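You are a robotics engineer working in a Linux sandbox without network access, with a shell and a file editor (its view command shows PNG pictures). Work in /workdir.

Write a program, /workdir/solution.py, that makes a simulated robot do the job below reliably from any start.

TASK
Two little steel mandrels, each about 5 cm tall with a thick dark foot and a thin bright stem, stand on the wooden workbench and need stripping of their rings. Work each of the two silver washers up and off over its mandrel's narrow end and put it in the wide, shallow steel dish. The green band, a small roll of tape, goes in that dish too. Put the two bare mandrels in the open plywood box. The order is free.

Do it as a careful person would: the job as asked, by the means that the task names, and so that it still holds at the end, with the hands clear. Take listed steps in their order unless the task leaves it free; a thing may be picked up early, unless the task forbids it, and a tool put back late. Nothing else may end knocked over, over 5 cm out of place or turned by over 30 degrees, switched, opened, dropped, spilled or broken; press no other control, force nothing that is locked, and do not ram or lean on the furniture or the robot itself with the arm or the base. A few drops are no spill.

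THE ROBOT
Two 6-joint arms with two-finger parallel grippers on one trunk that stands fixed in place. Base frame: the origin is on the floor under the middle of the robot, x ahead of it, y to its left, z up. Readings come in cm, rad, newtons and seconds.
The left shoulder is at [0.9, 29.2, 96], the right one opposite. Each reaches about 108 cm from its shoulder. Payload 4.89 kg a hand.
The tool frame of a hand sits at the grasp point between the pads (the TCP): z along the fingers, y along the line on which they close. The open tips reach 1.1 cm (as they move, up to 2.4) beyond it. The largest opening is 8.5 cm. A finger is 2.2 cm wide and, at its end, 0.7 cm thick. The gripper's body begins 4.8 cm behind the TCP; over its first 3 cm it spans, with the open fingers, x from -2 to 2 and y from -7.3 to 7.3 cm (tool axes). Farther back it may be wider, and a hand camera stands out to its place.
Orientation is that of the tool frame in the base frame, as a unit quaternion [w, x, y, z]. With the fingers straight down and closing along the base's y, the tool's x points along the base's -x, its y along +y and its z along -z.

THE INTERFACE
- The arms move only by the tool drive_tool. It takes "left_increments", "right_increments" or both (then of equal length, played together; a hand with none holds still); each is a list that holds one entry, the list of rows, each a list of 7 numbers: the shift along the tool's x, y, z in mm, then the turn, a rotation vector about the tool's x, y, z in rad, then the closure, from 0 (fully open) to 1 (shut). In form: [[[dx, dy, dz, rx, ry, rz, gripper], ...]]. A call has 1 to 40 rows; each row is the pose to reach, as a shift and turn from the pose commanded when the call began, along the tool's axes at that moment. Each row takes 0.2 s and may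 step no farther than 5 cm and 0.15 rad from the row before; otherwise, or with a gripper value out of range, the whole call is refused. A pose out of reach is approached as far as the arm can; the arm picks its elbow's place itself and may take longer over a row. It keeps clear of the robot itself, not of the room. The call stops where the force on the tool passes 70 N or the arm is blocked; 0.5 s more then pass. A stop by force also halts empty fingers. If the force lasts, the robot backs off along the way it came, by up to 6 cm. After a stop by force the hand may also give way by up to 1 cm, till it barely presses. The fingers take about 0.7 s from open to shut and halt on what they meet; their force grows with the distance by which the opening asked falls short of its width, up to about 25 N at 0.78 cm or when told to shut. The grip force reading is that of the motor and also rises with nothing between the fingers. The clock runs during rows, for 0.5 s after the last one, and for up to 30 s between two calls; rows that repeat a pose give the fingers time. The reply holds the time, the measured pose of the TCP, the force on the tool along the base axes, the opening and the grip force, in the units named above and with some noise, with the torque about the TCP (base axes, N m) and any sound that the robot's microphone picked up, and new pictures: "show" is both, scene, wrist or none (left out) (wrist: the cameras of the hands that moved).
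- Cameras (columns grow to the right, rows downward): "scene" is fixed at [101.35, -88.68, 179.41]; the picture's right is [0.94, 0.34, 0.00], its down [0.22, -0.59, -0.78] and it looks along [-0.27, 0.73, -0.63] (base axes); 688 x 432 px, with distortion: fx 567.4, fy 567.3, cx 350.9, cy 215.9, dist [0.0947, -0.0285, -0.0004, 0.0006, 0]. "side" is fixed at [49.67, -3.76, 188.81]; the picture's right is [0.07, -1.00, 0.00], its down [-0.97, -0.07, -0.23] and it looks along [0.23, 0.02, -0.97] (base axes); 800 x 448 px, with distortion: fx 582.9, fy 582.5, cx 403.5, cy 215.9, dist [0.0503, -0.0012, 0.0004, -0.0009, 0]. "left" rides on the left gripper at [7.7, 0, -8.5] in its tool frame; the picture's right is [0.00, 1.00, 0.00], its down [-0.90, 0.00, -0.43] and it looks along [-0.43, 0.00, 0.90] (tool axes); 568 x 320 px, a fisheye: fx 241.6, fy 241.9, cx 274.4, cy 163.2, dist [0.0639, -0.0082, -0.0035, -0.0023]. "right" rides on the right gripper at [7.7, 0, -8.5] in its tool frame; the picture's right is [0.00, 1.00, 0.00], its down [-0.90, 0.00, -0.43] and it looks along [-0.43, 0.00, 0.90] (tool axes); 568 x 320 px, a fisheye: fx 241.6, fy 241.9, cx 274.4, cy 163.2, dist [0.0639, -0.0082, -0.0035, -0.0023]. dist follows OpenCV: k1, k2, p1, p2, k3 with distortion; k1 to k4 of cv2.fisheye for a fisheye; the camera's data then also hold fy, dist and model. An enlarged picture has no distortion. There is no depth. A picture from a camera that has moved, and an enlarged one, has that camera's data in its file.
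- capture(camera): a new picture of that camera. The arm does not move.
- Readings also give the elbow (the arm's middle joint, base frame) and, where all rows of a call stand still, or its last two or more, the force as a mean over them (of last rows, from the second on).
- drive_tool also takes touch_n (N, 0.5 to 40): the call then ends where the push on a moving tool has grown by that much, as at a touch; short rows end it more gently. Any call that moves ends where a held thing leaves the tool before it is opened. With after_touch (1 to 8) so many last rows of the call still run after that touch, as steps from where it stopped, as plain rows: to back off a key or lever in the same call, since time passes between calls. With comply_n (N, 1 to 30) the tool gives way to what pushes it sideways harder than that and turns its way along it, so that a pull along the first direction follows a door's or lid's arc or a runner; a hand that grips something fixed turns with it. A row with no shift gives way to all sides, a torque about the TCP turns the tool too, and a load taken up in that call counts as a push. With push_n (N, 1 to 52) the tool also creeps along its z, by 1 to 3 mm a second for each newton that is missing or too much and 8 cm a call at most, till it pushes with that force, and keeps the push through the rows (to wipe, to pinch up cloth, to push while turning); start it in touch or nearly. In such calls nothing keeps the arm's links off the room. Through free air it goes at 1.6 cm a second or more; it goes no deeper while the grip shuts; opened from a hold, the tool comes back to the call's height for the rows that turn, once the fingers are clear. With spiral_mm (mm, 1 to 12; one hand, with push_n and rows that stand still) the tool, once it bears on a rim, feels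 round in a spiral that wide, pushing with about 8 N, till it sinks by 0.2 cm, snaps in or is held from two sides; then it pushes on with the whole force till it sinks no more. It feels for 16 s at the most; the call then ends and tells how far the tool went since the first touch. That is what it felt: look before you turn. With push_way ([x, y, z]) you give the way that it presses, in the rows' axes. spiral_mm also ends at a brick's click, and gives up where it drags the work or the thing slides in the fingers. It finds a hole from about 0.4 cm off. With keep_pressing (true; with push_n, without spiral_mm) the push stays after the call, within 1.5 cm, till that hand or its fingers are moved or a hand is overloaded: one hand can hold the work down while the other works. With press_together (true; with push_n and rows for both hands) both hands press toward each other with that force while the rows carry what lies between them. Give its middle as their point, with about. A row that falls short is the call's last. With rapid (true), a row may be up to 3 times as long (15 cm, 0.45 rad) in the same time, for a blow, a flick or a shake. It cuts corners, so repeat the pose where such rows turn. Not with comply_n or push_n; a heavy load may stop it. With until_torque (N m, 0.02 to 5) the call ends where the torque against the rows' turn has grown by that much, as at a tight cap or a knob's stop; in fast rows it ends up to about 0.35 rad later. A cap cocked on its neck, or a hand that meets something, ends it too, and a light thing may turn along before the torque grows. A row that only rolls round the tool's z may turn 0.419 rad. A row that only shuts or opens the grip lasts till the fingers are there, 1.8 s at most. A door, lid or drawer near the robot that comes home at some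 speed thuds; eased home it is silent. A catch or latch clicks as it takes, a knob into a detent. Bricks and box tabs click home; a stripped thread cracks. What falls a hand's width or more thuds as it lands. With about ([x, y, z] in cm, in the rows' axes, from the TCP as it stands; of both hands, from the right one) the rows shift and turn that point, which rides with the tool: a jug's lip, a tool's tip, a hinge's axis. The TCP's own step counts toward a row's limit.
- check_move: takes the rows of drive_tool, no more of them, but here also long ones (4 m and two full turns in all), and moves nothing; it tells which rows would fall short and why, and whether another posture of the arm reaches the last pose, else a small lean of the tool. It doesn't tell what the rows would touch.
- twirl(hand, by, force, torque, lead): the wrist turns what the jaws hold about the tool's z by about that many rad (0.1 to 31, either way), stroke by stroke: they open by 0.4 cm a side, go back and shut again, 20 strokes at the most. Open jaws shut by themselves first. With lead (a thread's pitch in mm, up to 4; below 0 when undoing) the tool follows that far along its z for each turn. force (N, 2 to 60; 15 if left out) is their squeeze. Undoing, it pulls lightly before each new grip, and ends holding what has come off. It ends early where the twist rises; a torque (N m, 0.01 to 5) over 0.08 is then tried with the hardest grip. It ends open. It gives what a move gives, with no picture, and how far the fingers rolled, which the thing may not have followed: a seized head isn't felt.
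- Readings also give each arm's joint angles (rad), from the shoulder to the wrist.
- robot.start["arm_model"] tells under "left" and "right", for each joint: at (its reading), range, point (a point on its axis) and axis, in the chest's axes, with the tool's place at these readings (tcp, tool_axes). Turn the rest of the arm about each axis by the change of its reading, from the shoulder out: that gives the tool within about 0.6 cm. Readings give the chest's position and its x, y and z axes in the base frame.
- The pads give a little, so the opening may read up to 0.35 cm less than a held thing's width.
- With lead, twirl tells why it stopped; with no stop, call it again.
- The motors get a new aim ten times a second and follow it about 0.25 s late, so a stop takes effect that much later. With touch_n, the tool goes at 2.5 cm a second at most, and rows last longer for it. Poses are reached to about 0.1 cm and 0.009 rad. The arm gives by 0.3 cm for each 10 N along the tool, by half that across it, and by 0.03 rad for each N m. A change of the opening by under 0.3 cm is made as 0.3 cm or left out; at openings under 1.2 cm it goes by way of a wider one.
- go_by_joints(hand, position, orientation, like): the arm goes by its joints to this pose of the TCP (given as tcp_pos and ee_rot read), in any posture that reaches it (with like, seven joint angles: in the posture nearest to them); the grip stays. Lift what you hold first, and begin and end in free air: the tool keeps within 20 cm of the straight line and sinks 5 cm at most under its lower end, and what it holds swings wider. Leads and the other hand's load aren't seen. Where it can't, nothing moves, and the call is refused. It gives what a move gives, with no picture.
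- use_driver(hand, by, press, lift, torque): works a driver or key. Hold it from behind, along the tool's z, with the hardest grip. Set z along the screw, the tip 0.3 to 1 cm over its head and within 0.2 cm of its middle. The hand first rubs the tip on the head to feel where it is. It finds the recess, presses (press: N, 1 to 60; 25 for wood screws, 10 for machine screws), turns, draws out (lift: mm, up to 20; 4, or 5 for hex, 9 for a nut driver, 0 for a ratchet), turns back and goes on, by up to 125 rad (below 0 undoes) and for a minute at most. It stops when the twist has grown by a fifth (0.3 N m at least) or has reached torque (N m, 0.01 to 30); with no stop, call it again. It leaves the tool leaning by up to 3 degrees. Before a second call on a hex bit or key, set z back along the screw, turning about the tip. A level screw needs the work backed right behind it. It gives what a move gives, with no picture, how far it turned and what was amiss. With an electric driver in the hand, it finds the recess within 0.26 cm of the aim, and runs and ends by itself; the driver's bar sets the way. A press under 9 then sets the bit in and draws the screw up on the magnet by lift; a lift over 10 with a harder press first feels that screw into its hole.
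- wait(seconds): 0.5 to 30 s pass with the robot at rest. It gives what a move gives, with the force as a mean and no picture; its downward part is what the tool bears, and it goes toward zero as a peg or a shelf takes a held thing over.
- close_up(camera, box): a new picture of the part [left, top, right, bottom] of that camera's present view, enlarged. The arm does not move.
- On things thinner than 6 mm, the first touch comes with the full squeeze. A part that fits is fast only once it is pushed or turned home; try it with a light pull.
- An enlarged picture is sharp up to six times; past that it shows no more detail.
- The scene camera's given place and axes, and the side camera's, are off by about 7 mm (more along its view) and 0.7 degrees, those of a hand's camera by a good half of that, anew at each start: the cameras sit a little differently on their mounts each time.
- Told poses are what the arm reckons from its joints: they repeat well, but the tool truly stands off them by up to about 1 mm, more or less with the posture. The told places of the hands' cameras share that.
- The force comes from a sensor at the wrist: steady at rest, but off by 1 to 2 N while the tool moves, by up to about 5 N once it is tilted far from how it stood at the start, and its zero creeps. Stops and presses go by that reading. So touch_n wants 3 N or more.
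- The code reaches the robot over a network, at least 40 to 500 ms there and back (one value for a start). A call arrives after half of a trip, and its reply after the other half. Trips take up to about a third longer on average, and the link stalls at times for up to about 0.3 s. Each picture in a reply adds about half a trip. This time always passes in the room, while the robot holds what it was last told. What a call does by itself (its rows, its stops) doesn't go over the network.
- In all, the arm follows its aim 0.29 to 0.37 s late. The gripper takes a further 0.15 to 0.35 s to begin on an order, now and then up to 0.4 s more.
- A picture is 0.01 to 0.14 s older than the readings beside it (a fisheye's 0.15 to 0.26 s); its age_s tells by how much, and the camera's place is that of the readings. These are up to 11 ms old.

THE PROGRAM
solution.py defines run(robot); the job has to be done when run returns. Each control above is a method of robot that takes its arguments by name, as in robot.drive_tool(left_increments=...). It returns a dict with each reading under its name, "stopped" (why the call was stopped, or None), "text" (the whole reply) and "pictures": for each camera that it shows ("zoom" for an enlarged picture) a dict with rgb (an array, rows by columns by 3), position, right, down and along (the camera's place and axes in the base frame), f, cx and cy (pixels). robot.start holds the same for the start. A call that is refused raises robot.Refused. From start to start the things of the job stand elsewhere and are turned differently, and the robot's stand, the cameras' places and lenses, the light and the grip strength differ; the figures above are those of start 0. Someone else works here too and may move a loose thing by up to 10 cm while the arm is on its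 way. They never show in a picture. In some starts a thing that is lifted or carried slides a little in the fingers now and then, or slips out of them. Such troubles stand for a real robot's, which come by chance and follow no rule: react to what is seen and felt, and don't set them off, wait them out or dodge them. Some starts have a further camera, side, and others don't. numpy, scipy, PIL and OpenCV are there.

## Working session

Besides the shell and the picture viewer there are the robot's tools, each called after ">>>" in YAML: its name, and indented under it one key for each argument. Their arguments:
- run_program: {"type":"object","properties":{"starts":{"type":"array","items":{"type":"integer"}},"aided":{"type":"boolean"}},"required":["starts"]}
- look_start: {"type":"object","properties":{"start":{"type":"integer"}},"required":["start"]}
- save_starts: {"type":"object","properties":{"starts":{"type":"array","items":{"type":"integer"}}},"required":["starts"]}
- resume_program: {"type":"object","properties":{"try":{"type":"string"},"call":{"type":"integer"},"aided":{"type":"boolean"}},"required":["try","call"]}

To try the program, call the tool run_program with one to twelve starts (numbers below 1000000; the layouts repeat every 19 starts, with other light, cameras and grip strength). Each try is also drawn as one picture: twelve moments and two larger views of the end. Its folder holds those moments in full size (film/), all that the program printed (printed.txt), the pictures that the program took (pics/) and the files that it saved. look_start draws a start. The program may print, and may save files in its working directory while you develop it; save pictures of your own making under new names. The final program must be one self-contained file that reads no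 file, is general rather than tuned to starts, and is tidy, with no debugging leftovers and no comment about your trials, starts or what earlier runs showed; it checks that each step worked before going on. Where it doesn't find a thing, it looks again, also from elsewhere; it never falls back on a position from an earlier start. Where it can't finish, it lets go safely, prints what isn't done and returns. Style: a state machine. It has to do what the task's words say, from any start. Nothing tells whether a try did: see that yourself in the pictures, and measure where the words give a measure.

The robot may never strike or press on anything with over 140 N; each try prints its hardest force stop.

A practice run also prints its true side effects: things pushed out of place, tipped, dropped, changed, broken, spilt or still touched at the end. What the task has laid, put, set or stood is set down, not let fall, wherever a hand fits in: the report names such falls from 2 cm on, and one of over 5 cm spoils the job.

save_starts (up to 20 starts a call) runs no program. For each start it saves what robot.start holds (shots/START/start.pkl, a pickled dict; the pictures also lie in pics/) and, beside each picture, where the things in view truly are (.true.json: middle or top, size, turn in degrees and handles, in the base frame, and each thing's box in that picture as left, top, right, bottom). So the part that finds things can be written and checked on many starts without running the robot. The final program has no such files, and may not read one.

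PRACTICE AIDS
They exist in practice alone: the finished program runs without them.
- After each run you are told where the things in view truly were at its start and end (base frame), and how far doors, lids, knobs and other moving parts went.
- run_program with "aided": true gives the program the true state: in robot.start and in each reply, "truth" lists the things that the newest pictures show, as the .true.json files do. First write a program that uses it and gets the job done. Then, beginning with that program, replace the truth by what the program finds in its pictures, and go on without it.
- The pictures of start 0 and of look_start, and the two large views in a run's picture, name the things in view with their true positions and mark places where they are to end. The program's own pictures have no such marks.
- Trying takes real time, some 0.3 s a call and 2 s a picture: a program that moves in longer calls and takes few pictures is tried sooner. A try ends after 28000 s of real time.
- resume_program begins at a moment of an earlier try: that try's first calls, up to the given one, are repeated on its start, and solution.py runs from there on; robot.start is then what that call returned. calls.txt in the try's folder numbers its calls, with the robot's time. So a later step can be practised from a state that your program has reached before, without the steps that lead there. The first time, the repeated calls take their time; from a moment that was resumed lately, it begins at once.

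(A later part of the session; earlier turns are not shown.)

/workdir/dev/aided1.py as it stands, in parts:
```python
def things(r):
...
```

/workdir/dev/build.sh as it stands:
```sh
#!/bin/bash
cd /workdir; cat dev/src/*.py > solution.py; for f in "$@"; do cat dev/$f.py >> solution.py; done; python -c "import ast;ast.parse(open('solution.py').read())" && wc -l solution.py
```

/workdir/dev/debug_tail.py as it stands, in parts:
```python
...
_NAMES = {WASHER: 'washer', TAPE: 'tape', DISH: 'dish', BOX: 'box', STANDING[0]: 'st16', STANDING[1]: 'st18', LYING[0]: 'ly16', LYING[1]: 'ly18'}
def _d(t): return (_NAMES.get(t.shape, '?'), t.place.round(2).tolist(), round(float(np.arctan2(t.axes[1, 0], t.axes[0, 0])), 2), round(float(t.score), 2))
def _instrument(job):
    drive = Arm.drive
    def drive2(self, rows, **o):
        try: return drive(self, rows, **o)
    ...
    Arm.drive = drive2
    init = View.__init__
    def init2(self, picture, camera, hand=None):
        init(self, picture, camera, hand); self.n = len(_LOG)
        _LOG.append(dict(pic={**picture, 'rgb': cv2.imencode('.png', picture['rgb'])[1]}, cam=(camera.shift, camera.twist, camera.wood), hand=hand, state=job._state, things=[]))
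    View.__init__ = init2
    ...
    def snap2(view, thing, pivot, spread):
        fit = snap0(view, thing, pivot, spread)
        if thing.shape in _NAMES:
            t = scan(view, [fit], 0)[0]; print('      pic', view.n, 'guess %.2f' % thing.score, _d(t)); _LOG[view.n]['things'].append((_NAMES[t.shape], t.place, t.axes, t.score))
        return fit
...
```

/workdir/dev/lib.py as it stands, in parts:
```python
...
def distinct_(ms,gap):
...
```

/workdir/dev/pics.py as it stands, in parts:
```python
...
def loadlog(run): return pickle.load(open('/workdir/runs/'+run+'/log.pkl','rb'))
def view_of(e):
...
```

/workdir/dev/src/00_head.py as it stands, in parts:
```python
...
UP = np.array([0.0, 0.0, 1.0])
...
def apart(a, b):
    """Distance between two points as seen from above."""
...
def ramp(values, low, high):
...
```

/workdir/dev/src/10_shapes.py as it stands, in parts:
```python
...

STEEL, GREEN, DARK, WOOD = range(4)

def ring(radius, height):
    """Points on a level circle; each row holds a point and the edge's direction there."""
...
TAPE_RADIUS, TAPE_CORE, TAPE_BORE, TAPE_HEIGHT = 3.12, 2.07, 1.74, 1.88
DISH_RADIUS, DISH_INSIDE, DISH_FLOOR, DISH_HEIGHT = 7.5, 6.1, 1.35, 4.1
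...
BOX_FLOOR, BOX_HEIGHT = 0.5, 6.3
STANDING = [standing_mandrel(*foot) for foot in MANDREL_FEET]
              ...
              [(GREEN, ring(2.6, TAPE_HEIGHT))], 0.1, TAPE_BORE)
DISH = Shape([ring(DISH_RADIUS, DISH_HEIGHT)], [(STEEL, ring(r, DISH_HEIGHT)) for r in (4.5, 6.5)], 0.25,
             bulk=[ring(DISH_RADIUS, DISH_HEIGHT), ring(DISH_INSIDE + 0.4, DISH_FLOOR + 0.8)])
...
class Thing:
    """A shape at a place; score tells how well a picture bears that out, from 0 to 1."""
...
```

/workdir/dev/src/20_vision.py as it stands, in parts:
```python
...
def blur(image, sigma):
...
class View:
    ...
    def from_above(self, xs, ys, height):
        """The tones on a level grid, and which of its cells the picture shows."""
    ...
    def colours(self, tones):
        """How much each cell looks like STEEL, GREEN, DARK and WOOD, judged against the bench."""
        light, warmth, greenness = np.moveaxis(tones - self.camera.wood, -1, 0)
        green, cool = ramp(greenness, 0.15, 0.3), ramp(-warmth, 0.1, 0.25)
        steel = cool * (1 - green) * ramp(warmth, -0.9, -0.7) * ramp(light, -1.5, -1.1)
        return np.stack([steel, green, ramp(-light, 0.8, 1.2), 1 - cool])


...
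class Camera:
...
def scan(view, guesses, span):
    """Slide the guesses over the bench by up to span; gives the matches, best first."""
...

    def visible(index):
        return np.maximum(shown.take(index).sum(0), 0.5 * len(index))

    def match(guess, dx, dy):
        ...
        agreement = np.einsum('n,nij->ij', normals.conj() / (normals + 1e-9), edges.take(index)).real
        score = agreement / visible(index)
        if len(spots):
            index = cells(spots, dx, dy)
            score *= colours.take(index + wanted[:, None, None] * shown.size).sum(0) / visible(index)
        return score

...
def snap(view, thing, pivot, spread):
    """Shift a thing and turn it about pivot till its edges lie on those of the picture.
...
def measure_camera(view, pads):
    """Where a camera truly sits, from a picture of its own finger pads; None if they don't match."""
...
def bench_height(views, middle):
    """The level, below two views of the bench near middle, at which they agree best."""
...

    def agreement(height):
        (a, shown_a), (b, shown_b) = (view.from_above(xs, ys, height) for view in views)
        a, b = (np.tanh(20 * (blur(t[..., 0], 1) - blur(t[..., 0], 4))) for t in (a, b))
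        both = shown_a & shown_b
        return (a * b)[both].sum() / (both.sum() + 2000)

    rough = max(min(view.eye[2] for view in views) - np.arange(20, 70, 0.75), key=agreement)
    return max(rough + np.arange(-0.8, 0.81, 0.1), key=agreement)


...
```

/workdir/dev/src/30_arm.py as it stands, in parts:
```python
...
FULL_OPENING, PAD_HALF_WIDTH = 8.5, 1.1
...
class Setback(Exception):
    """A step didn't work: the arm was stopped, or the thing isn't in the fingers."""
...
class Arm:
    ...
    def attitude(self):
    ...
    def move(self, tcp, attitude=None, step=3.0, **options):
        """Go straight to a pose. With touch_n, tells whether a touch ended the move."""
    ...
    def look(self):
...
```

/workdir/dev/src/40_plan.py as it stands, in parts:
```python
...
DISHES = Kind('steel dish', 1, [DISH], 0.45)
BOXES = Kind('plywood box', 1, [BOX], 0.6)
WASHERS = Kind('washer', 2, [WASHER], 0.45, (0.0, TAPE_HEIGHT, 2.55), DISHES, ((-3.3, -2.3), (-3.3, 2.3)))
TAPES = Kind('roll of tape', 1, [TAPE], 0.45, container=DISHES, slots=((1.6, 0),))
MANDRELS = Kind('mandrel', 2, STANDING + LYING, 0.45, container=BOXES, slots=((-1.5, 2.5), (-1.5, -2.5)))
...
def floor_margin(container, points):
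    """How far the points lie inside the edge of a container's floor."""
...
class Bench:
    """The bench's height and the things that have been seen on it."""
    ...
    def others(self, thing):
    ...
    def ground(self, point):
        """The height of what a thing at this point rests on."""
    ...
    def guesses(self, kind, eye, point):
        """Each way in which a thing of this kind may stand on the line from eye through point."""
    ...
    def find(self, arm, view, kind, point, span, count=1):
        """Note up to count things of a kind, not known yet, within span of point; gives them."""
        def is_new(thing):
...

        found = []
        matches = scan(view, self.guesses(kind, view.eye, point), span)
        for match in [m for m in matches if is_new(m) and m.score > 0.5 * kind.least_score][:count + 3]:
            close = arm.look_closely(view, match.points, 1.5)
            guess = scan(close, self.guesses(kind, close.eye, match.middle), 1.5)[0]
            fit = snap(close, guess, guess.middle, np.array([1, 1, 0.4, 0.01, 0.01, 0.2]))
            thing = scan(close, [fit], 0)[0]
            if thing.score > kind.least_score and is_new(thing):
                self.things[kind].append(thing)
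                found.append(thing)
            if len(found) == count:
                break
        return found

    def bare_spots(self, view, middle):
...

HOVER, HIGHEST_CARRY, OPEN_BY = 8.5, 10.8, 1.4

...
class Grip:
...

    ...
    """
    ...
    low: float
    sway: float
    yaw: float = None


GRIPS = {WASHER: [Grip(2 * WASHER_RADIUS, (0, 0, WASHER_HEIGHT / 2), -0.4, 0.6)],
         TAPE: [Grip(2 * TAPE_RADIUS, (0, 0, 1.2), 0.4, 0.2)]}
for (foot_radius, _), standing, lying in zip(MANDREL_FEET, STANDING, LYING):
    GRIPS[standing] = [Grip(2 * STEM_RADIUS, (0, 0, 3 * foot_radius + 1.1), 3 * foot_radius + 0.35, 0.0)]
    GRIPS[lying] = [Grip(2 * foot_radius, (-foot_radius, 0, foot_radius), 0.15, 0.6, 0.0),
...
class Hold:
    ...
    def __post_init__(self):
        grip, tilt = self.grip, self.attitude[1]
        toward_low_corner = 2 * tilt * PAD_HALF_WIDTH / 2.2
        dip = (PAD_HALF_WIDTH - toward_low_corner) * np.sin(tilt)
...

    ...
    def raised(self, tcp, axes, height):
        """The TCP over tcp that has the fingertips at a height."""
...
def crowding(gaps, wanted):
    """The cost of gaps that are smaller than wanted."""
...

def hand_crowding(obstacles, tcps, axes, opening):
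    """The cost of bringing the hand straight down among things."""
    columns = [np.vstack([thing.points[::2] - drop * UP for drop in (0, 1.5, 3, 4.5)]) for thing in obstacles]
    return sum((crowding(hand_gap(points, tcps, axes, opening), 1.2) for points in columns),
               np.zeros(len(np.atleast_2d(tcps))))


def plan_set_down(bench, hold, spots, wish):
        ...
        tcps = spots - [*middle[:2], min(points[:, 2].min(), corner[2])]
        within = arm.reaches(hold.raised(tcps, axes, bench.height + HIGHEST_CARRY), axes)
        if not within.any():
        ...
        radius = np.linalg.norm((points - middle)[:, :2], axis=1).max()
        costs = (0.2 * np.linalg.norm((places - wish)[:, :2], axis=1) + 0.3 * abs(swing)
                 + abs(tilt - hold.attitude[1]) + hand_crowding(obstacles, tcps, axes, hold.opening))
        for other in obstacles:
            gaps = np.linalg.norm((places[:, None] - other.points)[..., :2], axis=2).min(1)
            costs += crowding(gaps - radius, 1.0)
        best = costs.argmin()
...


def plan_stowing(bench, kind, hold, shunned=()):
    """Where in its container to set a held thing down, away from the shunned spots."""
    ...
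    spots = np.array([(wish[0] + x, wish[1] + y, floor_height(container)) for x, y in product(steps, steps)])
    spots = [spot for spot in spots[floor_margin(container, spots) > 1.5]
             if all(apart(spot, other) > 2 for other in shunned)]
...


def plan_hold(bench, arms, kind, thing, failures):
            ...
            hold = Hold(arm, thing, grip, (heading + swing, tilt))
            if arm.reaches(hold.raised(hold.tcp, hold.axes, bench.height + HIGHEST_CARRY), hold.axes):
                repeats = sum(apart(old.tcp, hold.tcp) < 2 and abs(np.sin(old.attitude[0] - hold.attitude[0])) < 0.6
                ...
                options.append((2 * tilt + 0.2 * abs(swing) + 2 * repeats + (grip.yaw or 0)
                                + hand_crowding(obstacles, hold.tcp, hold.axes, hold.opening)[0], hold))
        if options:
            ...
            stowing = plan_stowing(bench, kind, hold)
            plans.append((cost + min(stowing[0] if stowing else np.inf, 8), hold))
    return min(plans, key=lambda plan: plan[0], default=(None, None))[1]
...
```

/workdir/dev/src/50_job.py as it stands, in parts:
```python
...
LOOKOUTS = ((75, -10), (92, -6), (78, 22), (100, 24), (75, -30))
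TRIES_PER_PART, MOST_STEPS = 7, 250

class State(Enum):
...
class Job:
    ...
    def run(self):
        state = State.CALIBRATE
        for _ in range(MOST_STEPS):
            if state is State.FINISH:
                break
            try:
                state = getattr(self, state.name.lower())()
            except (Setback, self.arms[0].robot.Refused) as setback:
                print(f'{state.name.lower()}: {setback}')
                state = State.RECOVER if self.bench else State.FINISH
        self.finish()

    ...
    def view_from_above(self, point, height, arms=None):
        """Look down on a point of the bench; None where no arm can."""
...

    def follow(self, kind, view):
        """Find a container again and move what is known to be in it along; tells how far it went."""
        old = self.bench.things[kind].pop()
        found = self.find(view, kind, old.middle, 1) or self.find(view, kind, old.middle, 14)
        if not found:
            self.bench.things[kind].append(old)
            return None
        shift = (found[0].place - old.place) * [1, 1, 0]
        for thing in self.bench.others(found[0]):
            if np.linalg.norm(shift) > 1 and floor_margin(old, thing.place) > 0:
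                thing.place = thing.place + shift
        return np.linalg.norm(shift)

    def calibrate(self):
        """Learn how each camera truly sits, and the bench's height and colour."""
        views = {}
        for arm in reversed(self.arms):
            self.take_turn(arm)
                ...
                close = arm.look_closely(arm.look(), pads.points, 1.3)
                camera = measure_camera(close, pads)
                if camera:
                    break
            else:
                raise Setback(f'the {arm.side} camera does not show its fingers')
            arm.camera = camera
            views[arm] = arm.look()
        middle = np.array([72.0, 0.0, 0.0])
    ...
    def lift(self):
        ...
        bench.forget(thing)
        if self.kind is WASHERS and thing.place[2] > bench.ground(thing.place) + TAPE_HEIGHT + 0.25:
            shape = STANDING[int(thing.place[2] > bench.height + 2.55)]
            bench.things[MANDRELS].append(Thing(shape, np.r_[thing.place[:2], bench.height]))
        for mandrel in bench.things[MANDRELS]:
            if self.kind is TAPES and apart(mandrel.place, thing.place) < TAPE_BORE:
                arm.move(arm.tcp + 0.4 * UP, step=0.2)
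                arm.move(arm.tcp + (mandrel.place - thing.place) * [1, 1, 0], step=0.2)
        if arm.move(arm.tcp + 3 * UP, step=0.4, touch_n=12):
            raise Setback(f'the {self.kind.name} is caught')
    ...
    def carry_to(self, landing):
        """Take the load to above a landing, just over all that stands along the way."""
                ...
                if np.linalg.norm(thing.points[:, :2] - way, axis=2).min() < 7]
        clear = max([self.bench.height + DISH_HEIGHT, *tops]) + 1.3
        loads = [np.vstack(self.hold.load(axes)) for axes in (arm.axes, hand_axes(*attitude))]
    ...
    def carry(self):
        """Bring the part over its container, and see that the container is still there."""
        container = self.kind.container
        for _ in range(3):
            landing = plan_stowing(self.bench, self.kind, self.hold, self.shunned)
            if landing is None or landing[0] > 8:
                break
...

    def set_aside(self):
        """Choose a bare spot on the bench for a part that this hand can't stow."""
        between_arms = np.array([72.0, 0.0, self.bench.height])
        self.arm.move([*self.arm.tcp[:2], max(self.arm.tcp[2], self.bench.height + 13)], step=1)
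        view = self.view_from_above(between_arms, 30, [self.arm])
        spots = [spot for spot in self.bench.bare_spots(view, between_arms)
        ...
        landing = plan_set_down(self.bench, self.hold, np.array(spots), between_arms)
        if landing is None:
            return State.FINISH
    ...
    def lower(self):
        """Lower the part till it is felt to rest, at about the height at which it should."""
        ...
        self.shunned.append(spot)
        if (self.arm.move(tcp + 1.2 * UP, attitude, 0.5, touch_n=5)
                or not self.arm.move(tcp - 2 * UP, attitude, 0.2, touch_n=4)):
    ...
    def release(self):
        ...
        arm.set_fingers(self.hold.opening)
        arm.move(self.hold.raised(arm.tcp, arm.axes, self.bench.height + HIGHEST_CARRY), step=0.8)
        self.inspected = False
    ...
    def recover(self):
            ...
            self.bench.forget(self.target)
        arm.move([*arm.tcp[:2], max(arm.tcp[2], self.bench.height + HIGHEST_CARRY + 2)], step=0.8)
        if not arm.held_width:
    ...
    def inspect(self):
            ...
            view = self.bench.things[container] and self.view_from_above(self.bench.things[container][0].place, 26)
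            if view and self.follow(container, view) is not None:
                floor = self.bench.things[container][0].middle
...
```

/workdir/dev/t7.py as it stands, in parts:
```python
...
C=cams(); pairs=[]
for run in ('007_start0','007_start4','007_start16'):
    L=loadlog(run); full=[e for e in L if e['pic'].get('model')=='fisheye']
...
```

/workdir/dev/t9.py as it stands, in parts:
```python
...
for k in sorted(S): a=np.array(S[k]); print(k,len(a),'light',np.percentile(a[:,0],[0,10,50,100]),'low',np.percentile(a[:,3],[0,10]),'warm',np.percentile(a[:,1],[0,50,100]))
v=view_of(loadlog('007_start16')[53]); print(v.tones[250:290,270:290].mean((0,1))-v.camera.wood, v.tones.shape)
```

```bash
cd /workdir/dev && python - <<'E'
import re
def sub(f,a,b):
    s=open('src/'+f).read(); assert s.count(a)==1,(f,a,s.count(a)); open('src/'+f,'w').write(s.replace(a,b))
sub('10_shapes.py','STEEL, GREEN, DARK, WOOD = range(4)','GREY, STEEL, GREEN, DARK, WOOD = range(5)')
sub('10_shapes.py','[(STEEL, ring(r, DISH_HEIGHT)) for r in (4.5, 6.5)]','[(GREY, ring(r, DISH_HEIGHT)) for r in (4.5, 6.5)]')
sub('20_vision.py','''        """How much each cell looks like STEEL, GREEN, DARK and WOOD, judged against the bench."""''','''        """How much each cell looks GREY, STEEL, GREEN, DARK and WOOD, judged against the bench."""''')
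sub('20_vision.py','''        steel = cool * (1 - green) * ramp(warmth, -0.9, -0.7) * ramp(light, -1.5, -1.1)
        return np.stack([steel, green, ramp(-light, 0.8, 1.2), 1 - cool])''','''        grey = cool * (1 - green) * ramp(warmth, -0.9, -0.7) * ramp(light, -1.5, -1.1)
        return np.stack([grey, grey * ramp(light, -1.05, -0.75), green, ramp(-light, 0.8, 1.2), 1 - cool])''')
sub('20_vision.py','''    def visible(index):
        return np.maximum(shown.take(index).sum(0), 0.5 * len(index))
''','''    def visible(index, least_share):
        return np.maximum(shown.take(index).sum(0), least_share * len(index))
''')
sub('20_vision.py','score = agreement / visible(index)','score = agreement / visible(index, 0.4)')
sub('20_vision.py','.sum(0) / visible(index)\n','.sum(0) / visible(index, 0.2)\n')
sub('20_vision.py','''    def agreement(height):
        (a, shown_a), (b, shown_b) = (view.from_above(xs, ys, height) for view in views)
        a, b = (np.tanh(20 * (blur(t[..., 0], 1) - blur(t[..., 0], 4))) for t in (a, b))
        both = shown_a & shown_b
        return (a * b)[both].sum() / (both.sum() + 2000)

    rough = max(min(view.eye[2] for view in views) - np.arange(20, 70, 0.75), key=agreement)
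    return max(rough + np.arange(-0.8, 0.81, 0.1), key=agreement)
''','''    def best_of(heights, detail):
        def agreement(height):
            (a, shown_a), (b, shown_b) = (view.from_above(xs, ys, height) for view in views)
            both, alike = shown_a & shown_b, np.tanh(detail(a[..., 0])) * np.tanh(detail(b[..., 0]))
            return alike[both].sum() / (both.sum() + 2000)
        return max(heights, key=agreement)

    rough = best_of(min(view.eye[2] for view in views) - np.arange(20, 70, 0.75),
                    lambda light: 20 * (blur(light, 1) - blur(light, 4)))
    return best_of(rough + np.arange(-2.5, 2.51, 0.1), lambda light: 100 * np.gradient(blur(light, 0.7), axis=1))
''')
sub('40_plan.py','''        found = []
        matches = scan(view, self.guesses(kind, view.eye, point), span)
        for match in [m for m in matches if is_new(m) and m.score > 0.5 * kind.least_score][:count + 3]:
            close = arm.look_closely(view, match.points, 1.5)
            guess = scan(close, self.guesses(kind, close.eye, match.middle), 1.5)[0]
            fit = snap(close, guess, guess.middle, np.array([1, 1, 0.4, 0.01, 0.01, 0.2]))
            thing = scan(close, [fit], 0)[0]
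            if thing.score > kind.least_score and is_new(thing):
                self.things[kind].append(thing)
                found.append(thing)
            if len(found) == count:
                break
        return found
''','''        fits, found = [], []
        spread = np.array([1, 1, 0.4 if kind.container else 0.02, 0.005, 0.005, 0.2])
        matches = scan(view, self.guesses(kind, view.eye, point), span)
        for match in [m for m in matches if is_new(m) and m.score > 0.5 * kind.least_score][:count + 3]:
            close = arm.look_closely(view, match.points, 1.5)
            guess = scan(close, self.guesses(kind, close.eye, match.middle), 1.5)[0]
            fit = scan(close, [snap(close, guess, guess.middle, spread)], 0)[0]
            if all(apart(fit.middle, other.middle) > 1.5 or fit.score > other.score + 0.1 for other in fits):
                fits.append(fit)
            if sum(fit.score > kind.least_score + 0.15 for fit in fits) == count:
                break
        for fit in sorted(fits, key=lambda fit: -fit.score):
            if len(found) < count and fit.score > kind.least_score and is_new(fit):
                self.things[kind].append(fit)
                found.append(fit)
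        return found
''')
sub('40_plan.py','HOVER, HIGHEST_CARRY, OPEN_BY = 8.5, 10.8, 1.4','HOVER, CLEARANCE, OPEN_BY = 8.5, 1.3, 1.4')
sub('40_plan.py','''    sway: float
    yaw: float = None
''','''    sway: float
    yaw: float = None

    @property
    def highest(self):
        """How high over the bench the fingertips have to go with this grip."""
        return max(HOVER, BOX_HEIGHT + CLEARANCE + self.low)
''')
sub('40_plan.py','toward_low_corner = 2 * tilt * PAD_HALF_WIDTH / 2.2','toward_low_corner = tilt * PAD_HALF_WIDTH')
sub('40_plan.py','''def hand_crowding(obstacles, tcps, axes, opening):''','''def hand_crowding(obstacles, tcps, axes, opening, wanted):''')
sub('40_plan.py','opening), 1.2) for points in columns)','opening), wanted) for points in columns)')
sub('40_plan.py','hold.raised(tcps, axes, bench.height + HIGHEST_CARRY)','hold.raised(tcps, axes, bench.height + hold.grip.highest)')
sub('40_plan.py','''        costs = (0.2 * np.linalg.norm((places - wish)[:, :2], axis=1) + 0.3 * abs(swing)
                 + abs(tilt - hold.attitude[1]) + hand_crowding(obstacles, tcps, axes, hold.opening))''','''        costs = (0.5 * np.linalg.norm((places - wish)[:, :2], axis=1) + 0.2 * abs(swing)
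                 + abs(tilt - hold.attitude[1]) + hand_crowding(obstacles, tcps, axes, hold.opening, 0.7))''')
sub('40_plan.py','crowding(gaps - radius, 1.0)','crowding(gaps - radius, 0.8)')
sub('40_plan.py','floor_margin(container, spots) > 1.5]','floor_margin(container, spots) > hold.grip.width / 2 + 0.5]')
sub('40_plan.py','hold.raised(hold.tcp, hold.axes, bench.height + HIGHEST_CARRY)','hold.raised(hold.tcp, hold.axes, bench.height + grip.highest)')
sub('40_plan.py','hold.axes, hold.opening)[0], hold))','hold.axes, hold.opening, 1.2)[0], hold))')
sub('40_plan.py','''            plans.append((cost + min(stowing[0] if stowing else np.inf, 8), hold))''','''            plans.append((cost + (min(stowing[0], 6) if stowing else 8), hold))''')
sub('50_job.py','''        found = self.find(view, kind, old.middle, 1) or self.find(view, kind, old.middle, 14)''','''        found = self.find(view, kind, old.middle, 14)''')
sub('50_job.py','''                camera = measure_camera(close, pads)
                if camera:
                    break
            else:
                raise Setback(f'the {arm.side} camera does not show its fingers')
            arm.camera = camera
''','''                camera = measure_camera(close, pads)
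                if camera:
                    arm.camera = camera
                    break
''')
sub('50_job.py','''        if self.kind is WASHERS and thing.place[2] > bench.ground(thing.place) + TAPE_HEIGHT + 0.25:
            shape = STANDING[int(thing.place[2] > bench.height + 2.55)]
            bench.things[MANDRELS].append(Thing(shape, np.r_[thing.place[:2], bench.height]))
        for mandrel in bench.things[MANDRELS]:
            if self.kind is TAPES and apart(mandrel.place, thing.place) < TAPE_BORE:
                arm.move(arm.tcp + 0.4 * UP, step=0.2)
                arm.move(arm.tcp + (mandrel.place - thing.place) * [1, 1, 0], step=0.2)
''','''        inside = [mandrel for mandrel in bench.things[MANDRELS] if apart(mandrel.place, thing.place) < TAPE_BORE]
        if self.kind is WASHERS and not inside and thing.place[2] > bench.ground(thing.place) + 1.5:
            bench.things[MANDRELS].append(Thing(STANDING[1], np.r_[thing.place[:2], bench.height]))
        if self.kind is TAPES and inside:
            arm.move(arm.tcp + 0.4 * UP, step=0.2)
            arm.move(arm.tcp + (inside[0].place - thing.place) * [1, 1, 0], step=0.2)
''')
sub('50_job.py','*tops]) + 1.3','*tops]) + CLEARANCE')
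sub('50_job.py','if landing is None or landing[0] > 8:','if landing is None:')
sub('50_job.py','''        between_arms = np.array([72.0, 0.0, self.bench.height])
''','''        between_arms = np.array([72.0, 0.0, self.bench.height])
        self.tries[self.kind] -= 1
''')
sub('50_job.py','self.arm.move(tcp + 1.2 * UP','self.arm.move(tcp + 1.6 * UP')
sub('50_job.py','self.hold.raised(arm.tcp, arm.axes, self.bench.height + HIGHEST_CARRY)','self.hold.raised(arm.tcp, arm.axes, self.bench.height + self.hold.grip.highest)')
s=open('src/50_job.py').read().replace('self.bench.height + HIGHEST_CARRY + 2','self.bench.height + RETREAT').replace('self.bench.height + 13)','self.bench.height + RETREAT)').replace('TRIES_PER_PART, MOST_STEPS = 7, 250','TRIES_PER_PART, MOST_STEPS, RETREAT = 7, 250, 13')
open('src/50_job.py','w').write(s)
E
cat > t10.py <<'E'
from pics import *
class FakeArm:
    def look_closely(self,v,p,m): return v
for run in ('007_start0','007_start4','007_start16'):
    L=loadlog(run); full=[e for e in L if e['pic'].get('model')=='fisheye']
    vs=[view_of(e) for e in full[:5]]; z=bench_height([vs[1],vs[3]],np.array([72,0,0])); print(run,z)
    for n,e in enumerate(L):
        if e['state']=='carry' and e.get('finds'):
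            name,point=e['finds'][0][:2]; kind=DISHES if 'dish' in name else BOXES
            b=Bench(z); t0=time.time(); v=view_of(e); f=b.find(FakeArm(),v,kind,point,14)
            ms=distinct_(scan(v,b.guesses(kind,v.eye,point),14),1.5)[:3]
            print(n,name,[(t.place,round(float(t.score),2)) for t in f],[round(float(m.score),2) for m in ms],'%.1f'%(time.time()-t0))
E
python t10.py
```

```text
007_start0 88.13346231567104
14 steel dish [(array([87.06, -9.16, 88.13]), 0.91)] [0.92, 0.09, 0.05] 0.2
19 steel dish [(array([87.23, -9.07, 88.14]), 0.91)] [0.89, 0.05, 0.05] 0.2
20 steel dish [(array([87.07, -9.2 , 88.13]), 0.87)] [0.87, 0.08, 0.08] 0.2
22 steel dish [(array([87.2 , -9.3 , 88.13]), 0.87)] [0.87, 0.15, 0.14] 0.2
27 steel dish [(array([87.26, -9.02, 88.12]), 0.61)] [0.62, 0.23, 0.23] 0.2
32 plywood box [(array([87.98, 18.75, 88.18]), 0.92)] [0.93, 0.88, 0.83] 2.6
41 plywood box [(array([87.96, 18.78, 88.14]), 0.94)] [0.94, 0.78, 0.78] 2.7
007_start4 87.93771573562375
26 steel dish [(array([90.16,  2.57, 88.02]), 0.86)] [0.87, 0.07, 0.03] 0.2
31 steel dish [(array([90.12,  2.57, 88.03]), 0.87)] [0.87, 0.15, 0.09] 0.2
71 plywood box [(array([109.11,  35.1 ,  87.89]), 0.88)] [0.87, 0.51, 0.5] 3.2
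76 plywood box [(array([109.12,  35.13,  87.89]), 0.88)] [0.88, 0.47, 0.46] 2.8
007_start16 88.09763890425297
14 steel dish [(array([86.88, -8.07, 88.11]), 0.87)] [0.87, 0.09, 0.06] 0.2
20 steel dish [(array([86.77, -8.08, 88.1 ]), 0.82)] [0.83, 0.13, 0.08] 0.2
27 steel dish [(array([86.95, -7.84, 88.1 ]), 0.48)] [0.49, 0.21, 0.21] 0.2
28 steel dish [(array([86.75, -7.76, 88.1 ]), 0.7)] [0.69, 0.1, 0.05] 0.1
30 steel dish [(array([86.93, -7.81, 88.1 ]), 0.56)] [0.56, 0.27, 0.21] 0.2
31 steel dish [(array([86.74, -7.75, 88.1 ]), 0.67)] [0.69, 0.04, 0.03] 0.1
33 steel dish [(array([86.89, -7.8 , 88.1 ]), 0.57)] [0.57, 0.28, 0.27] 0.3
34 steel dish [(array([86.8 , -7.82, 88.1 ]), 0.71)] [0.72, 0.05, 0.03] 0.1
43 steel dish [(array([86.89, -8.05, 88.11]), 0.6)] [0.62, 0.2, 0.18] 0.2
61 plywood box [(array([79.84, 19.16, 88.09]), 0.9)] [0.92, 0.75, 0.41] 2.7
62 plywood box [(array([79.82, 19.1 , 87.86]), 0.94)] [0.94, 0.37, 0.37] 1.9
69 plywood box [(array([80.32, 19.38, 88.25]), 0.86)] [0.93, 0.73, 0.59] 2.7
74 plywood box [(array([79.78, 19.37, 88.19]), 0.89)] [0.92, 0.67, 0.66] 3.2
```

```bash
cd /workdir/dev && python - <<'E'
def sub(f,a,b):
    s=open('src/'+f).read(); assert s.count(a)==1,(f,a,s.count(a)); open('src/'+f,'w').write(s.replace(a,b))
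s=open('src/50_job.py').read()
a=s.index('    def follow(self'); b=s.index('    def calibrate(self')
s=s[:a]+'''    def follow(self, kind, view):
        """Find a container again and move what is in it along. Tells how far it went, inf if unseen."""
        known = self.bench.things[kind]
        old = known.pop()
        if not (view and self.find(view, kind, old.middle, 14)):
            known.append(old)
            return np.inf
        stayed = scan(view, [old], 0.8)[0]
        if stayed.score > known[0].score - 0.1:
            known[0] = stayed
        shift = apart(known[0].place, old.place)
        for thing in self.bench.others(known[0]):
            if shift > 1 and floor_margin(old, thing.place) > 0:
                thing.place = thing.place + (known[0].place - old.place) * [1, 1, 0]
        return shift

'''+s[b:]
a=s.index('        container = self.kind.container\n'); b=s.index('    def set_aside(self')
s=s[:a]+'''        bench, container, shift = self.bench, self.kind.container, np.inf
        for _ in range(3):
            landing = plan_stowing(bench, self.kind, self.hold, self.shunned)
            if landing is None:
                break
            self.carry_to(landing)
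            if shift < 1 or self.follow(container, self.arm.look()) < 1:
                self.carry_to(plan_stowing(bench, self.kind, self.hold, self.shunned) or landing)
                return State.LOWER
            shift = self.follow(container, self.view_from_above(bench.things[container][0].place, 32, [self.arm]))
            if shift == np.inf:
                bench.things[container].clear()
                break
        return State.SET_ASIDE

'''+s[b:]
open('src/50_job.py','w').write(s)
sub('50_job.py','if view and self.follow(container, view) is not None:','if view and self.follow(container, view) < np.inf:')
sub('50_job.py','''        state = State.CALIBRATE
        for _ in range(MOST_STEPS):
            if state is State.FINISH:
                break
            try:
                state = getattr(self, state.name.lower())()
            except (Setback, self.arms[0].robot.Refused) as setback:
                print(f'{state.name.lower()}: {setback}')
                state = State.RECOVER if self.bench else State.FINISH
''','''        state, setbacks_in_a_row = State.CALIBRATE, 0
        for _ in range(MOST_STEPS):
            if state is State.FINISH:
                break
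            try:
                state, setbacks_in_a_row = getattr(self, state.name.lower())(), 0
            except (Setback, self.arms[0].robot.Refused) as setback:
                print(f'{state.name.lower()}: {setback}')
                setbacks_in_a_row += 1
                state = State.RECOVER if self.bench and setbacks_in_a_row < 4 else State.FINISH
''')
E
python - <<'E'
s=open('/workdir/dev/debug_tail.py').read()
s=s.replace('''def _instrument(job):
''','''_TRUTH = {}
def _label(t):
    key = {'wa': 'washer', 'ta': 'tape', 'di': 'parts dish', 'bo': 'box', 'st': 'dowel', 'ly': 'dowel'}[_NAMES[t.shape][:2]]
    c = [(apart(x['centre'], t.middle), np.array(x['centre']), x) for x in _TRUTH.get('now', []) if key in x['name'] and 'centre' in x]
    if not _TRUTH: return ''
    if not c or min(x[0] for x in c) > 1.5: return 'FALSE'
    d, p, x = min(c, key=lambda x: x[0]); return 'TRUE %s %s tilt %s' % (x['name'][:2], (t.middle - p).round(2), x.get('tilt'))
def _instrument(job):
    robot = job.arms[0].robot; cap = robot.capture
    class R:
        def __getattr__(self, k): return getattr(robot, k)
        def capture(self, **k):
            r = cap(**k)
            if 'truth' in r: _TRUTH['now'] = r['truth']
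            return r
    for a in job.arms: a.robot = R()
''')
s=s.replace("'guess %.2f' % thing.score, _d(t));","'guess %.2f' % thing.score, _d(t), _label(t));")
s=s.replace("state=job._state, things=[]))","state=job._state, things=[], truth=_TRUTH.get('now')))")
open('/workdir/dev/debug_tail.py','w').write(s)
E
cd /workdir && dev/build.sh debug_tail
```

```text
1177 solution.py
```

>>> run_program:
  starts: [4,16,7,11,12,15]
  aided: true

```text
start 4: the program ran to its end; ended at 326 s after 150 calls; force stops 0; side effects: none; picture: runs/008_start4/film.png
truly, at the start (base frame, cm): washer middle [77.0, 2.0, 90.9], turned 180.0 degrees; steel parts dish middle [90.2, 2.5, 90.1], turned 7.0 degrees; washer middle [77.0, -14.0, 90.5], turned 180.0 degrees; insulating tape middle [76.2, 1.5, 88.9], turned 180.0 degrees; 18 mm dowel bit middle [76.9, 1.9, 90.5], turned 180.0 degrees; plywood box middle [109.3, 35.1, 91.1], turned -148.0 degrees; 16 mm dowel bit middle [77.0, -14.0, 90.2], turned 180.0 degrees
truly, at the end (base frame, cm): washer middle [86.3, 1.2, 89.5], turned -143.0 degrees; steel parts dish middle [90.2, 2.5, 90.1], turned 7.0 degrees; washer middle [87.8, 5.6, 89.5], turned 160.0 degrees; insulating tape middle [91.9, 1.9, 90.3], turned -178.0 degrees; 18 mm dowel bit middle [105.1, 36.4, 91.0], turned -156.0 degrees; plywood box middle [109.3, 35.1, 91.1], turned -148.0 degrees; 16 mm dowel bit middle [104.4, 33.5, 90.7], turned -149.0 degrees; vice screw bar middle [56.0, 57.0, 92.6], turned to -0.0 degrees (shut 0.0, open 200.0); vice jaw middle [63.5, 57.0, 95.0], slid to -0.0 (shut 0.0, open 8.0); oil brush middle [70.0, -38.0, 88.8], turned -84.0 degrees
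truly, parts that move: vice jaw slides from 0 (shut) to 80 (open) mm: -0 at the start, -0 to -0 on the way, -0 at the end; vice screw bar turns from 0 (shut) to 200 (open) degrees: -0 at the start, -0 to -0 on the way, -0 at the end
['search'] Done: the washers and the tape are in the dish, and the mand

start 16: the program ran to its end; ended at 309 s after 132 calls; force stops 0; side effects: none; picture: runs/008_start16/film.png
truly, at the start (base frame, cm): washer middle [72.0, -3.0, 90.9], turned 180.0 degrees; steel parts dish middle [87.0, -8.0, 90.1], turned 180.0 degrees; washer middle [72.0, -19.0, 90.5], turned 180.0 degrees; insulating tape middle [71.2, -3.5, 88.9], turned 180.0 degrees; 18 mm dowel bit middle [71.9, -3.0, 90.5], turned 180.0 degrees; plywood box middle [74.8, 11.7, 91.1], turned -5.0 degrees; 16 mm dowel bit middle [72.0, -19.0, 90.2], turned -180.0 degrees
truly, at the end (base frame, cm): washer middle [84.5, -11.0, 89.5], turned -148.0 degrees; steel parts dish middle [87.0, -8.0, 90.1], turned 180.0 degrees; washer middle [83.3, -6.5, 89.5], turned 148.0 degrees; insulating tape middle [89.1, -7.4, 90.3], turned 130.0 degrees; 18 mm dowel bit middle [74.1, 14.5, 91.0], turned -167.0 degrees; plywood box middle [74.8, 11.7, 91.1], turned -5.0 degrees; 16 mm dowel bit middle [74.9, 8.7, 90.7], turned -162.0 degrees; vice jaw middle [58.5, 52.0, 95.0], slid to -0.0 (shut 0.0, open 8.0); vice screw bar middle [51.0, 52.0, 92.6], turned to -0.0 degrees (shut 0.0, open 200.0); oil brush middle [65.0, -43.0, 88.8], turned -84.0 degrees; oil dish middle [84.0, -43.0, 90.3], turned 180.0 degrees
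truly, parts that move: vice jaw slides from 0 (shut) to 80 (open) mm: -0 at the start, -0 to -0 on the way, -0 at the end; vice screw bar turns from 0 (shut) to 200 (open) degrees: -0 at the start, -0 to -0 on the way, -0 at the end
['search'] Done: the washers and the tape are in the dish, and the mand

start 7: the program ran to its end; ended at 309 s after 152 calls; force stops 0; side effects: none; picture: runs/008_start7/film.png
truly, at the start (base frame, cm): washer middle [72.0, -3.0, 90.9], turned 180.0 degrees; steel parts dish middle [83.7, -4.2, 90.1], turned 2.0 degrees; washer middle [72.0, -19.0, 90.5], turned 180.0 degrees; insulating tape middle [71.2, -3.5, 88.9], turned 180.0 degrees; 18 mm dowel bit middle [71.9, -3.1, 90.5], turned 180.0 degrees; plywood box middle [101.1, 25.1, 91.1], turned -135.0 degrees; 16 mm dowel bit middle [72.0, -19.0, 90.2], turned 180.0 degrees
truly, at the end (base frame, cm): washer middle [81.1, -7.6, 89.5], turned -151.0 degrees; steel parts dish middle [83.7, -4.2, 90.1], turned 2.0 degrees; washer middle [79.7, -3.1, 89.5], turned 150.0 degrees; insulating tape middle [85.5, -3.7, 90.3], turned 178.0 degrees; 18 mm dowel bit middle [99.4, 27.7, 91.0], turned -156.0 degrees; plywood box middle [101.1, 25.1, 91.1], turned -135.0 degrees; 16 mm dowel bit middle [99.3, 22.6, 90.7], turned -149.0 degrees; vice jaw middle [58.5, 52.0, 95.0], slid to -0.0 (shut 0.0, open 8.0); vice screw bar middle [51.0, 52.0, 92.6], turned to -0.0 degrees (shut 0.0, open 200.0); oil brush middle [65.0, -43.0, 88.8], turned -84.0 degrees; oil dish middle [84.0, -43.0, 90.3], turned 180.0 degrees
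truly, parts that move: vice jaw slides from 0 (shut) to 80 (open) mm: -0 at the start, -0 to -0 on the way, -0 at the end; vice screw bar turns from 0 (shut) to 200 (open) degrees: -0 at the start, -0 to -0 on the way, -0 at the end
['search'] Done: the washers and the tape are in the dish, and the mand

start 11: the program ran to its end; ended at 442 s after 275 calls; force stops 0; side effects: none; picture: runs/008_start11/film.png
truly, at the start (base frame, cm): washer middle [77.0, -3.0, 90.9], turned 180.0 degrees; steel parts dish middle [90.0, -7.1, 90.1], turned -13.0 degrees; washer middle [77.0, -19.0, 90.5], turned 180.0 degrees; insulating tape middle [76.2, -3.5, 88.9], turned 180.0 degrees; 18 mm dowel bit middle [76.9, -3.1, 90.5], turned 180.0 degrees; plywood box middle [84.4, 20.6, 91.1], turned 34.0 degrees; 16 mm dowel bit middle [77.0, -19.0, 90.2], turned 180.0 degrees; oil brush middle [70.0, -43.0, 88.8], turned -84.0 degrees
truly, at the end (base frame, cm): washer middle [87.5, -9.9, 89.5], turned -151.0 degrees; steel parts dish middle [90.0, -7.1, 90.1], turned -13.0 degrees; washer middle [87.4, -10.3, 89.8], turned -141.0 degrees; insulating tape middle [91.8, -6.7, 90.3], turned 177.0 degrees; 18 mm dowel bit middle [82.9, 18.3, 91.0], turned -173.0 degrees; plywood box middle [84.4, 20.6, 91.1], turned 34.0 degrees; 16 mm dowel bit middle [82.7, 23.3, 90.7], turned 175.0 degrees; vice screw bar middle [56.0, 52.0, 92.6], turned to -0.0 degrees (shut 0.0, open 200.0); vice jaw middle [63.5, 52.0, 95.0], slid to -0.0 (shut 0.0, open 8.0); oil brush middle [70.0, -43.0, 88.8], turned -84.0 degrees
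truly, parts that move: vice jaw slides from 0 (shut) to 80 (open) mm: -0 at the start, -0 to -0 on the way, -0 at the end; vice screw bar turns from 0 (shut) to 200 (open) degrees: -0 at the start, -0 to -0 on the way, -0 at the end
['search', 'lower/washer: the thing slipped out of the fingers', 'miss check washer', 'search', 'miss approach washer', 'search', 'search', 'search', 'carry/mandrel: the thing slipped out of the fingers', 'search', 'miss approach mandrel', 'search', 'miss inspect washer'] Not done: 1 washer not seen in the steel dish.

start 12: the program ran to its end; ended at 319 s after 145 calls; force stops 0; side effects: none; picture: runs/008_start12/film.png
truly, at the start (base frame, cm): washer middle [72.0, -3.0, 90.9], turned 180.0 degrees; steel parts dish middle [86.6, -5.5, 90.1], turned -7.0 degrees; washer middle [72.0, -19.0, 90.5], turned 180.0 degrees; insulating tape middle [71.2, -3.5, 88.9], turned 180.0 degrees; 18 mm dowel bit middle [71.9, -3.1, 90.5], turned 180.0 degrees; plywood box middle [67.3, 23.0, 91.1], turned 123.0 degrees; 16 mm dowel bit middle [72.0, -19.0, 90.2], turned 180.0 degrees; oil brush middle [65.0, -43.0, 88.8], turned -84.0 degrees
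truly, at the end (base frame, cm): washer middle [84.1, -8.6, 89.5], turned -153.0 degrees; steel parts dish middle [86.6, -5.5, 90.1], turned -7.0 degrees; washer middle [84.3, -2.1, 89.5], turned 160.0 degrees; insulating tape middle [88.5, -4.9, 90.3], turned 176.0 degrees; 18 mm dowel bit middle [66.5, 25.6, 91.0], turned -160.0 degrees; plywood box middle [67.3, 23.0, 91.1], turned 123.0 degrees; 16 mm dowel bit middle [67.4, 19.8, 90.7], turned -153.0 degrees; vice jaw middle [58.5, 52.0, 95.0], slid to -0.0 (shut 0.0, open 8.0); vice screw bar middle [51.0, 52.0, 92.6], turned to -0.0 degrees (shut 0.0, open 200.0); oil brush middle [65.0, -43.0, 88.8], turned -84.0 degrees; oil dish middle [84.0, -43.0, 90.3], turned 180.0 degrees
truly, parts that move: vice jaw slides from 0 (shut) to 80 (open) mm: -0 at the start, -0 to -0 on the way, -0 at the end; vice screw bar turns from 0 (shut) to 200 (open) degrees: -0 at the start, -0 to -0 on the way, -0 at the end
['search'] Done: the washers and the tape are in the dish, and the mand

start 15: the program ran to its end; ended at 314 s after 143 calls; force stops 0; side effects: none; picture: runs/008_start15/film.png
truly, at the start (base frame, cm): washer middle [72.0, 2.0, 90.9], turned 180.0 degrees; steel parts dish middle [85.3, 5.0, 90.1], turned 166.0 degrees; washer middle [72.0, -14.0, 90.5], turned 180.0 degrees; insulating tape middle [71.2, 1.5, 88.9], turned 180.0 degrees; 18 mm dowel bit middle [71.9, 1.9, 90.5], turned 180.0 degrees; plywood box middle [88.4, 36.3, 91.1], turned 176.0 degrees; 16 mm dowel bit middle [72.0, -14.0, 90.2], turned 180.0 degrees; oil brush middle [65.0, -38.0, 88.8], turned -84.0 degrees; vice jaw middle [58.5, 57.0, 95.0], slid to -0.0 (shut 0.0, open 8.0); vice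 screw bar middle [51.0, 57.0, 92.6], turned to -0.0 degrees (shut 0.0, open 200.0); sanding block middle [86.0, -20.0, 89.5], turned -100.0 degrees
truly, at the end (base frame, cm): washer middle [81.6, 3.7, 89.5], turned -142.0 degrees; steel parts dish middle [85.3, 5.0, 90.1], turned 166.0 degrees; washer middle [82.8, 8.1, 89.5], turned 163.0 degrees; insulating tape middle [87.1, 4.4, 90.3], turned -176.0 degrees; 18 mm dowel bit middle [86.8, 38.8, 91.0], turned -153.0 degrees; plywood box middle [88.4, 36.3, 91.1], turned 176.0 degrees; 16 mm dowel bit middle [87.2, 33.8, 90.7], turned -132.0 degrees; vice jaw middle [58.5, 57.0, 95.0], slid to -0.0 (shut 0.0, open 8.0); vice screw bar middle [51.0, 57.0, 92.6], turned to -0.0 degrees (shut 0.0, open 200.0); oil brush middle [65.0, -38.0, 88.8], turned -84.0 degrees; oil dish middle [84.0, -38.0, 90.3], turned 180.0 degrees
truly, parts that move: vice jaw slides from 0 (shut) to 80 (open) mm: -0 at the start, -0 to -0 on the way, -0 at the end; vice screw bar turns from 0 (shut) to 200 (open) degrees: -0 at the start, -0 to -0 on the way, -0 at the end
['search'] Done: the washers and the tape are in the dish, and the mand
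```

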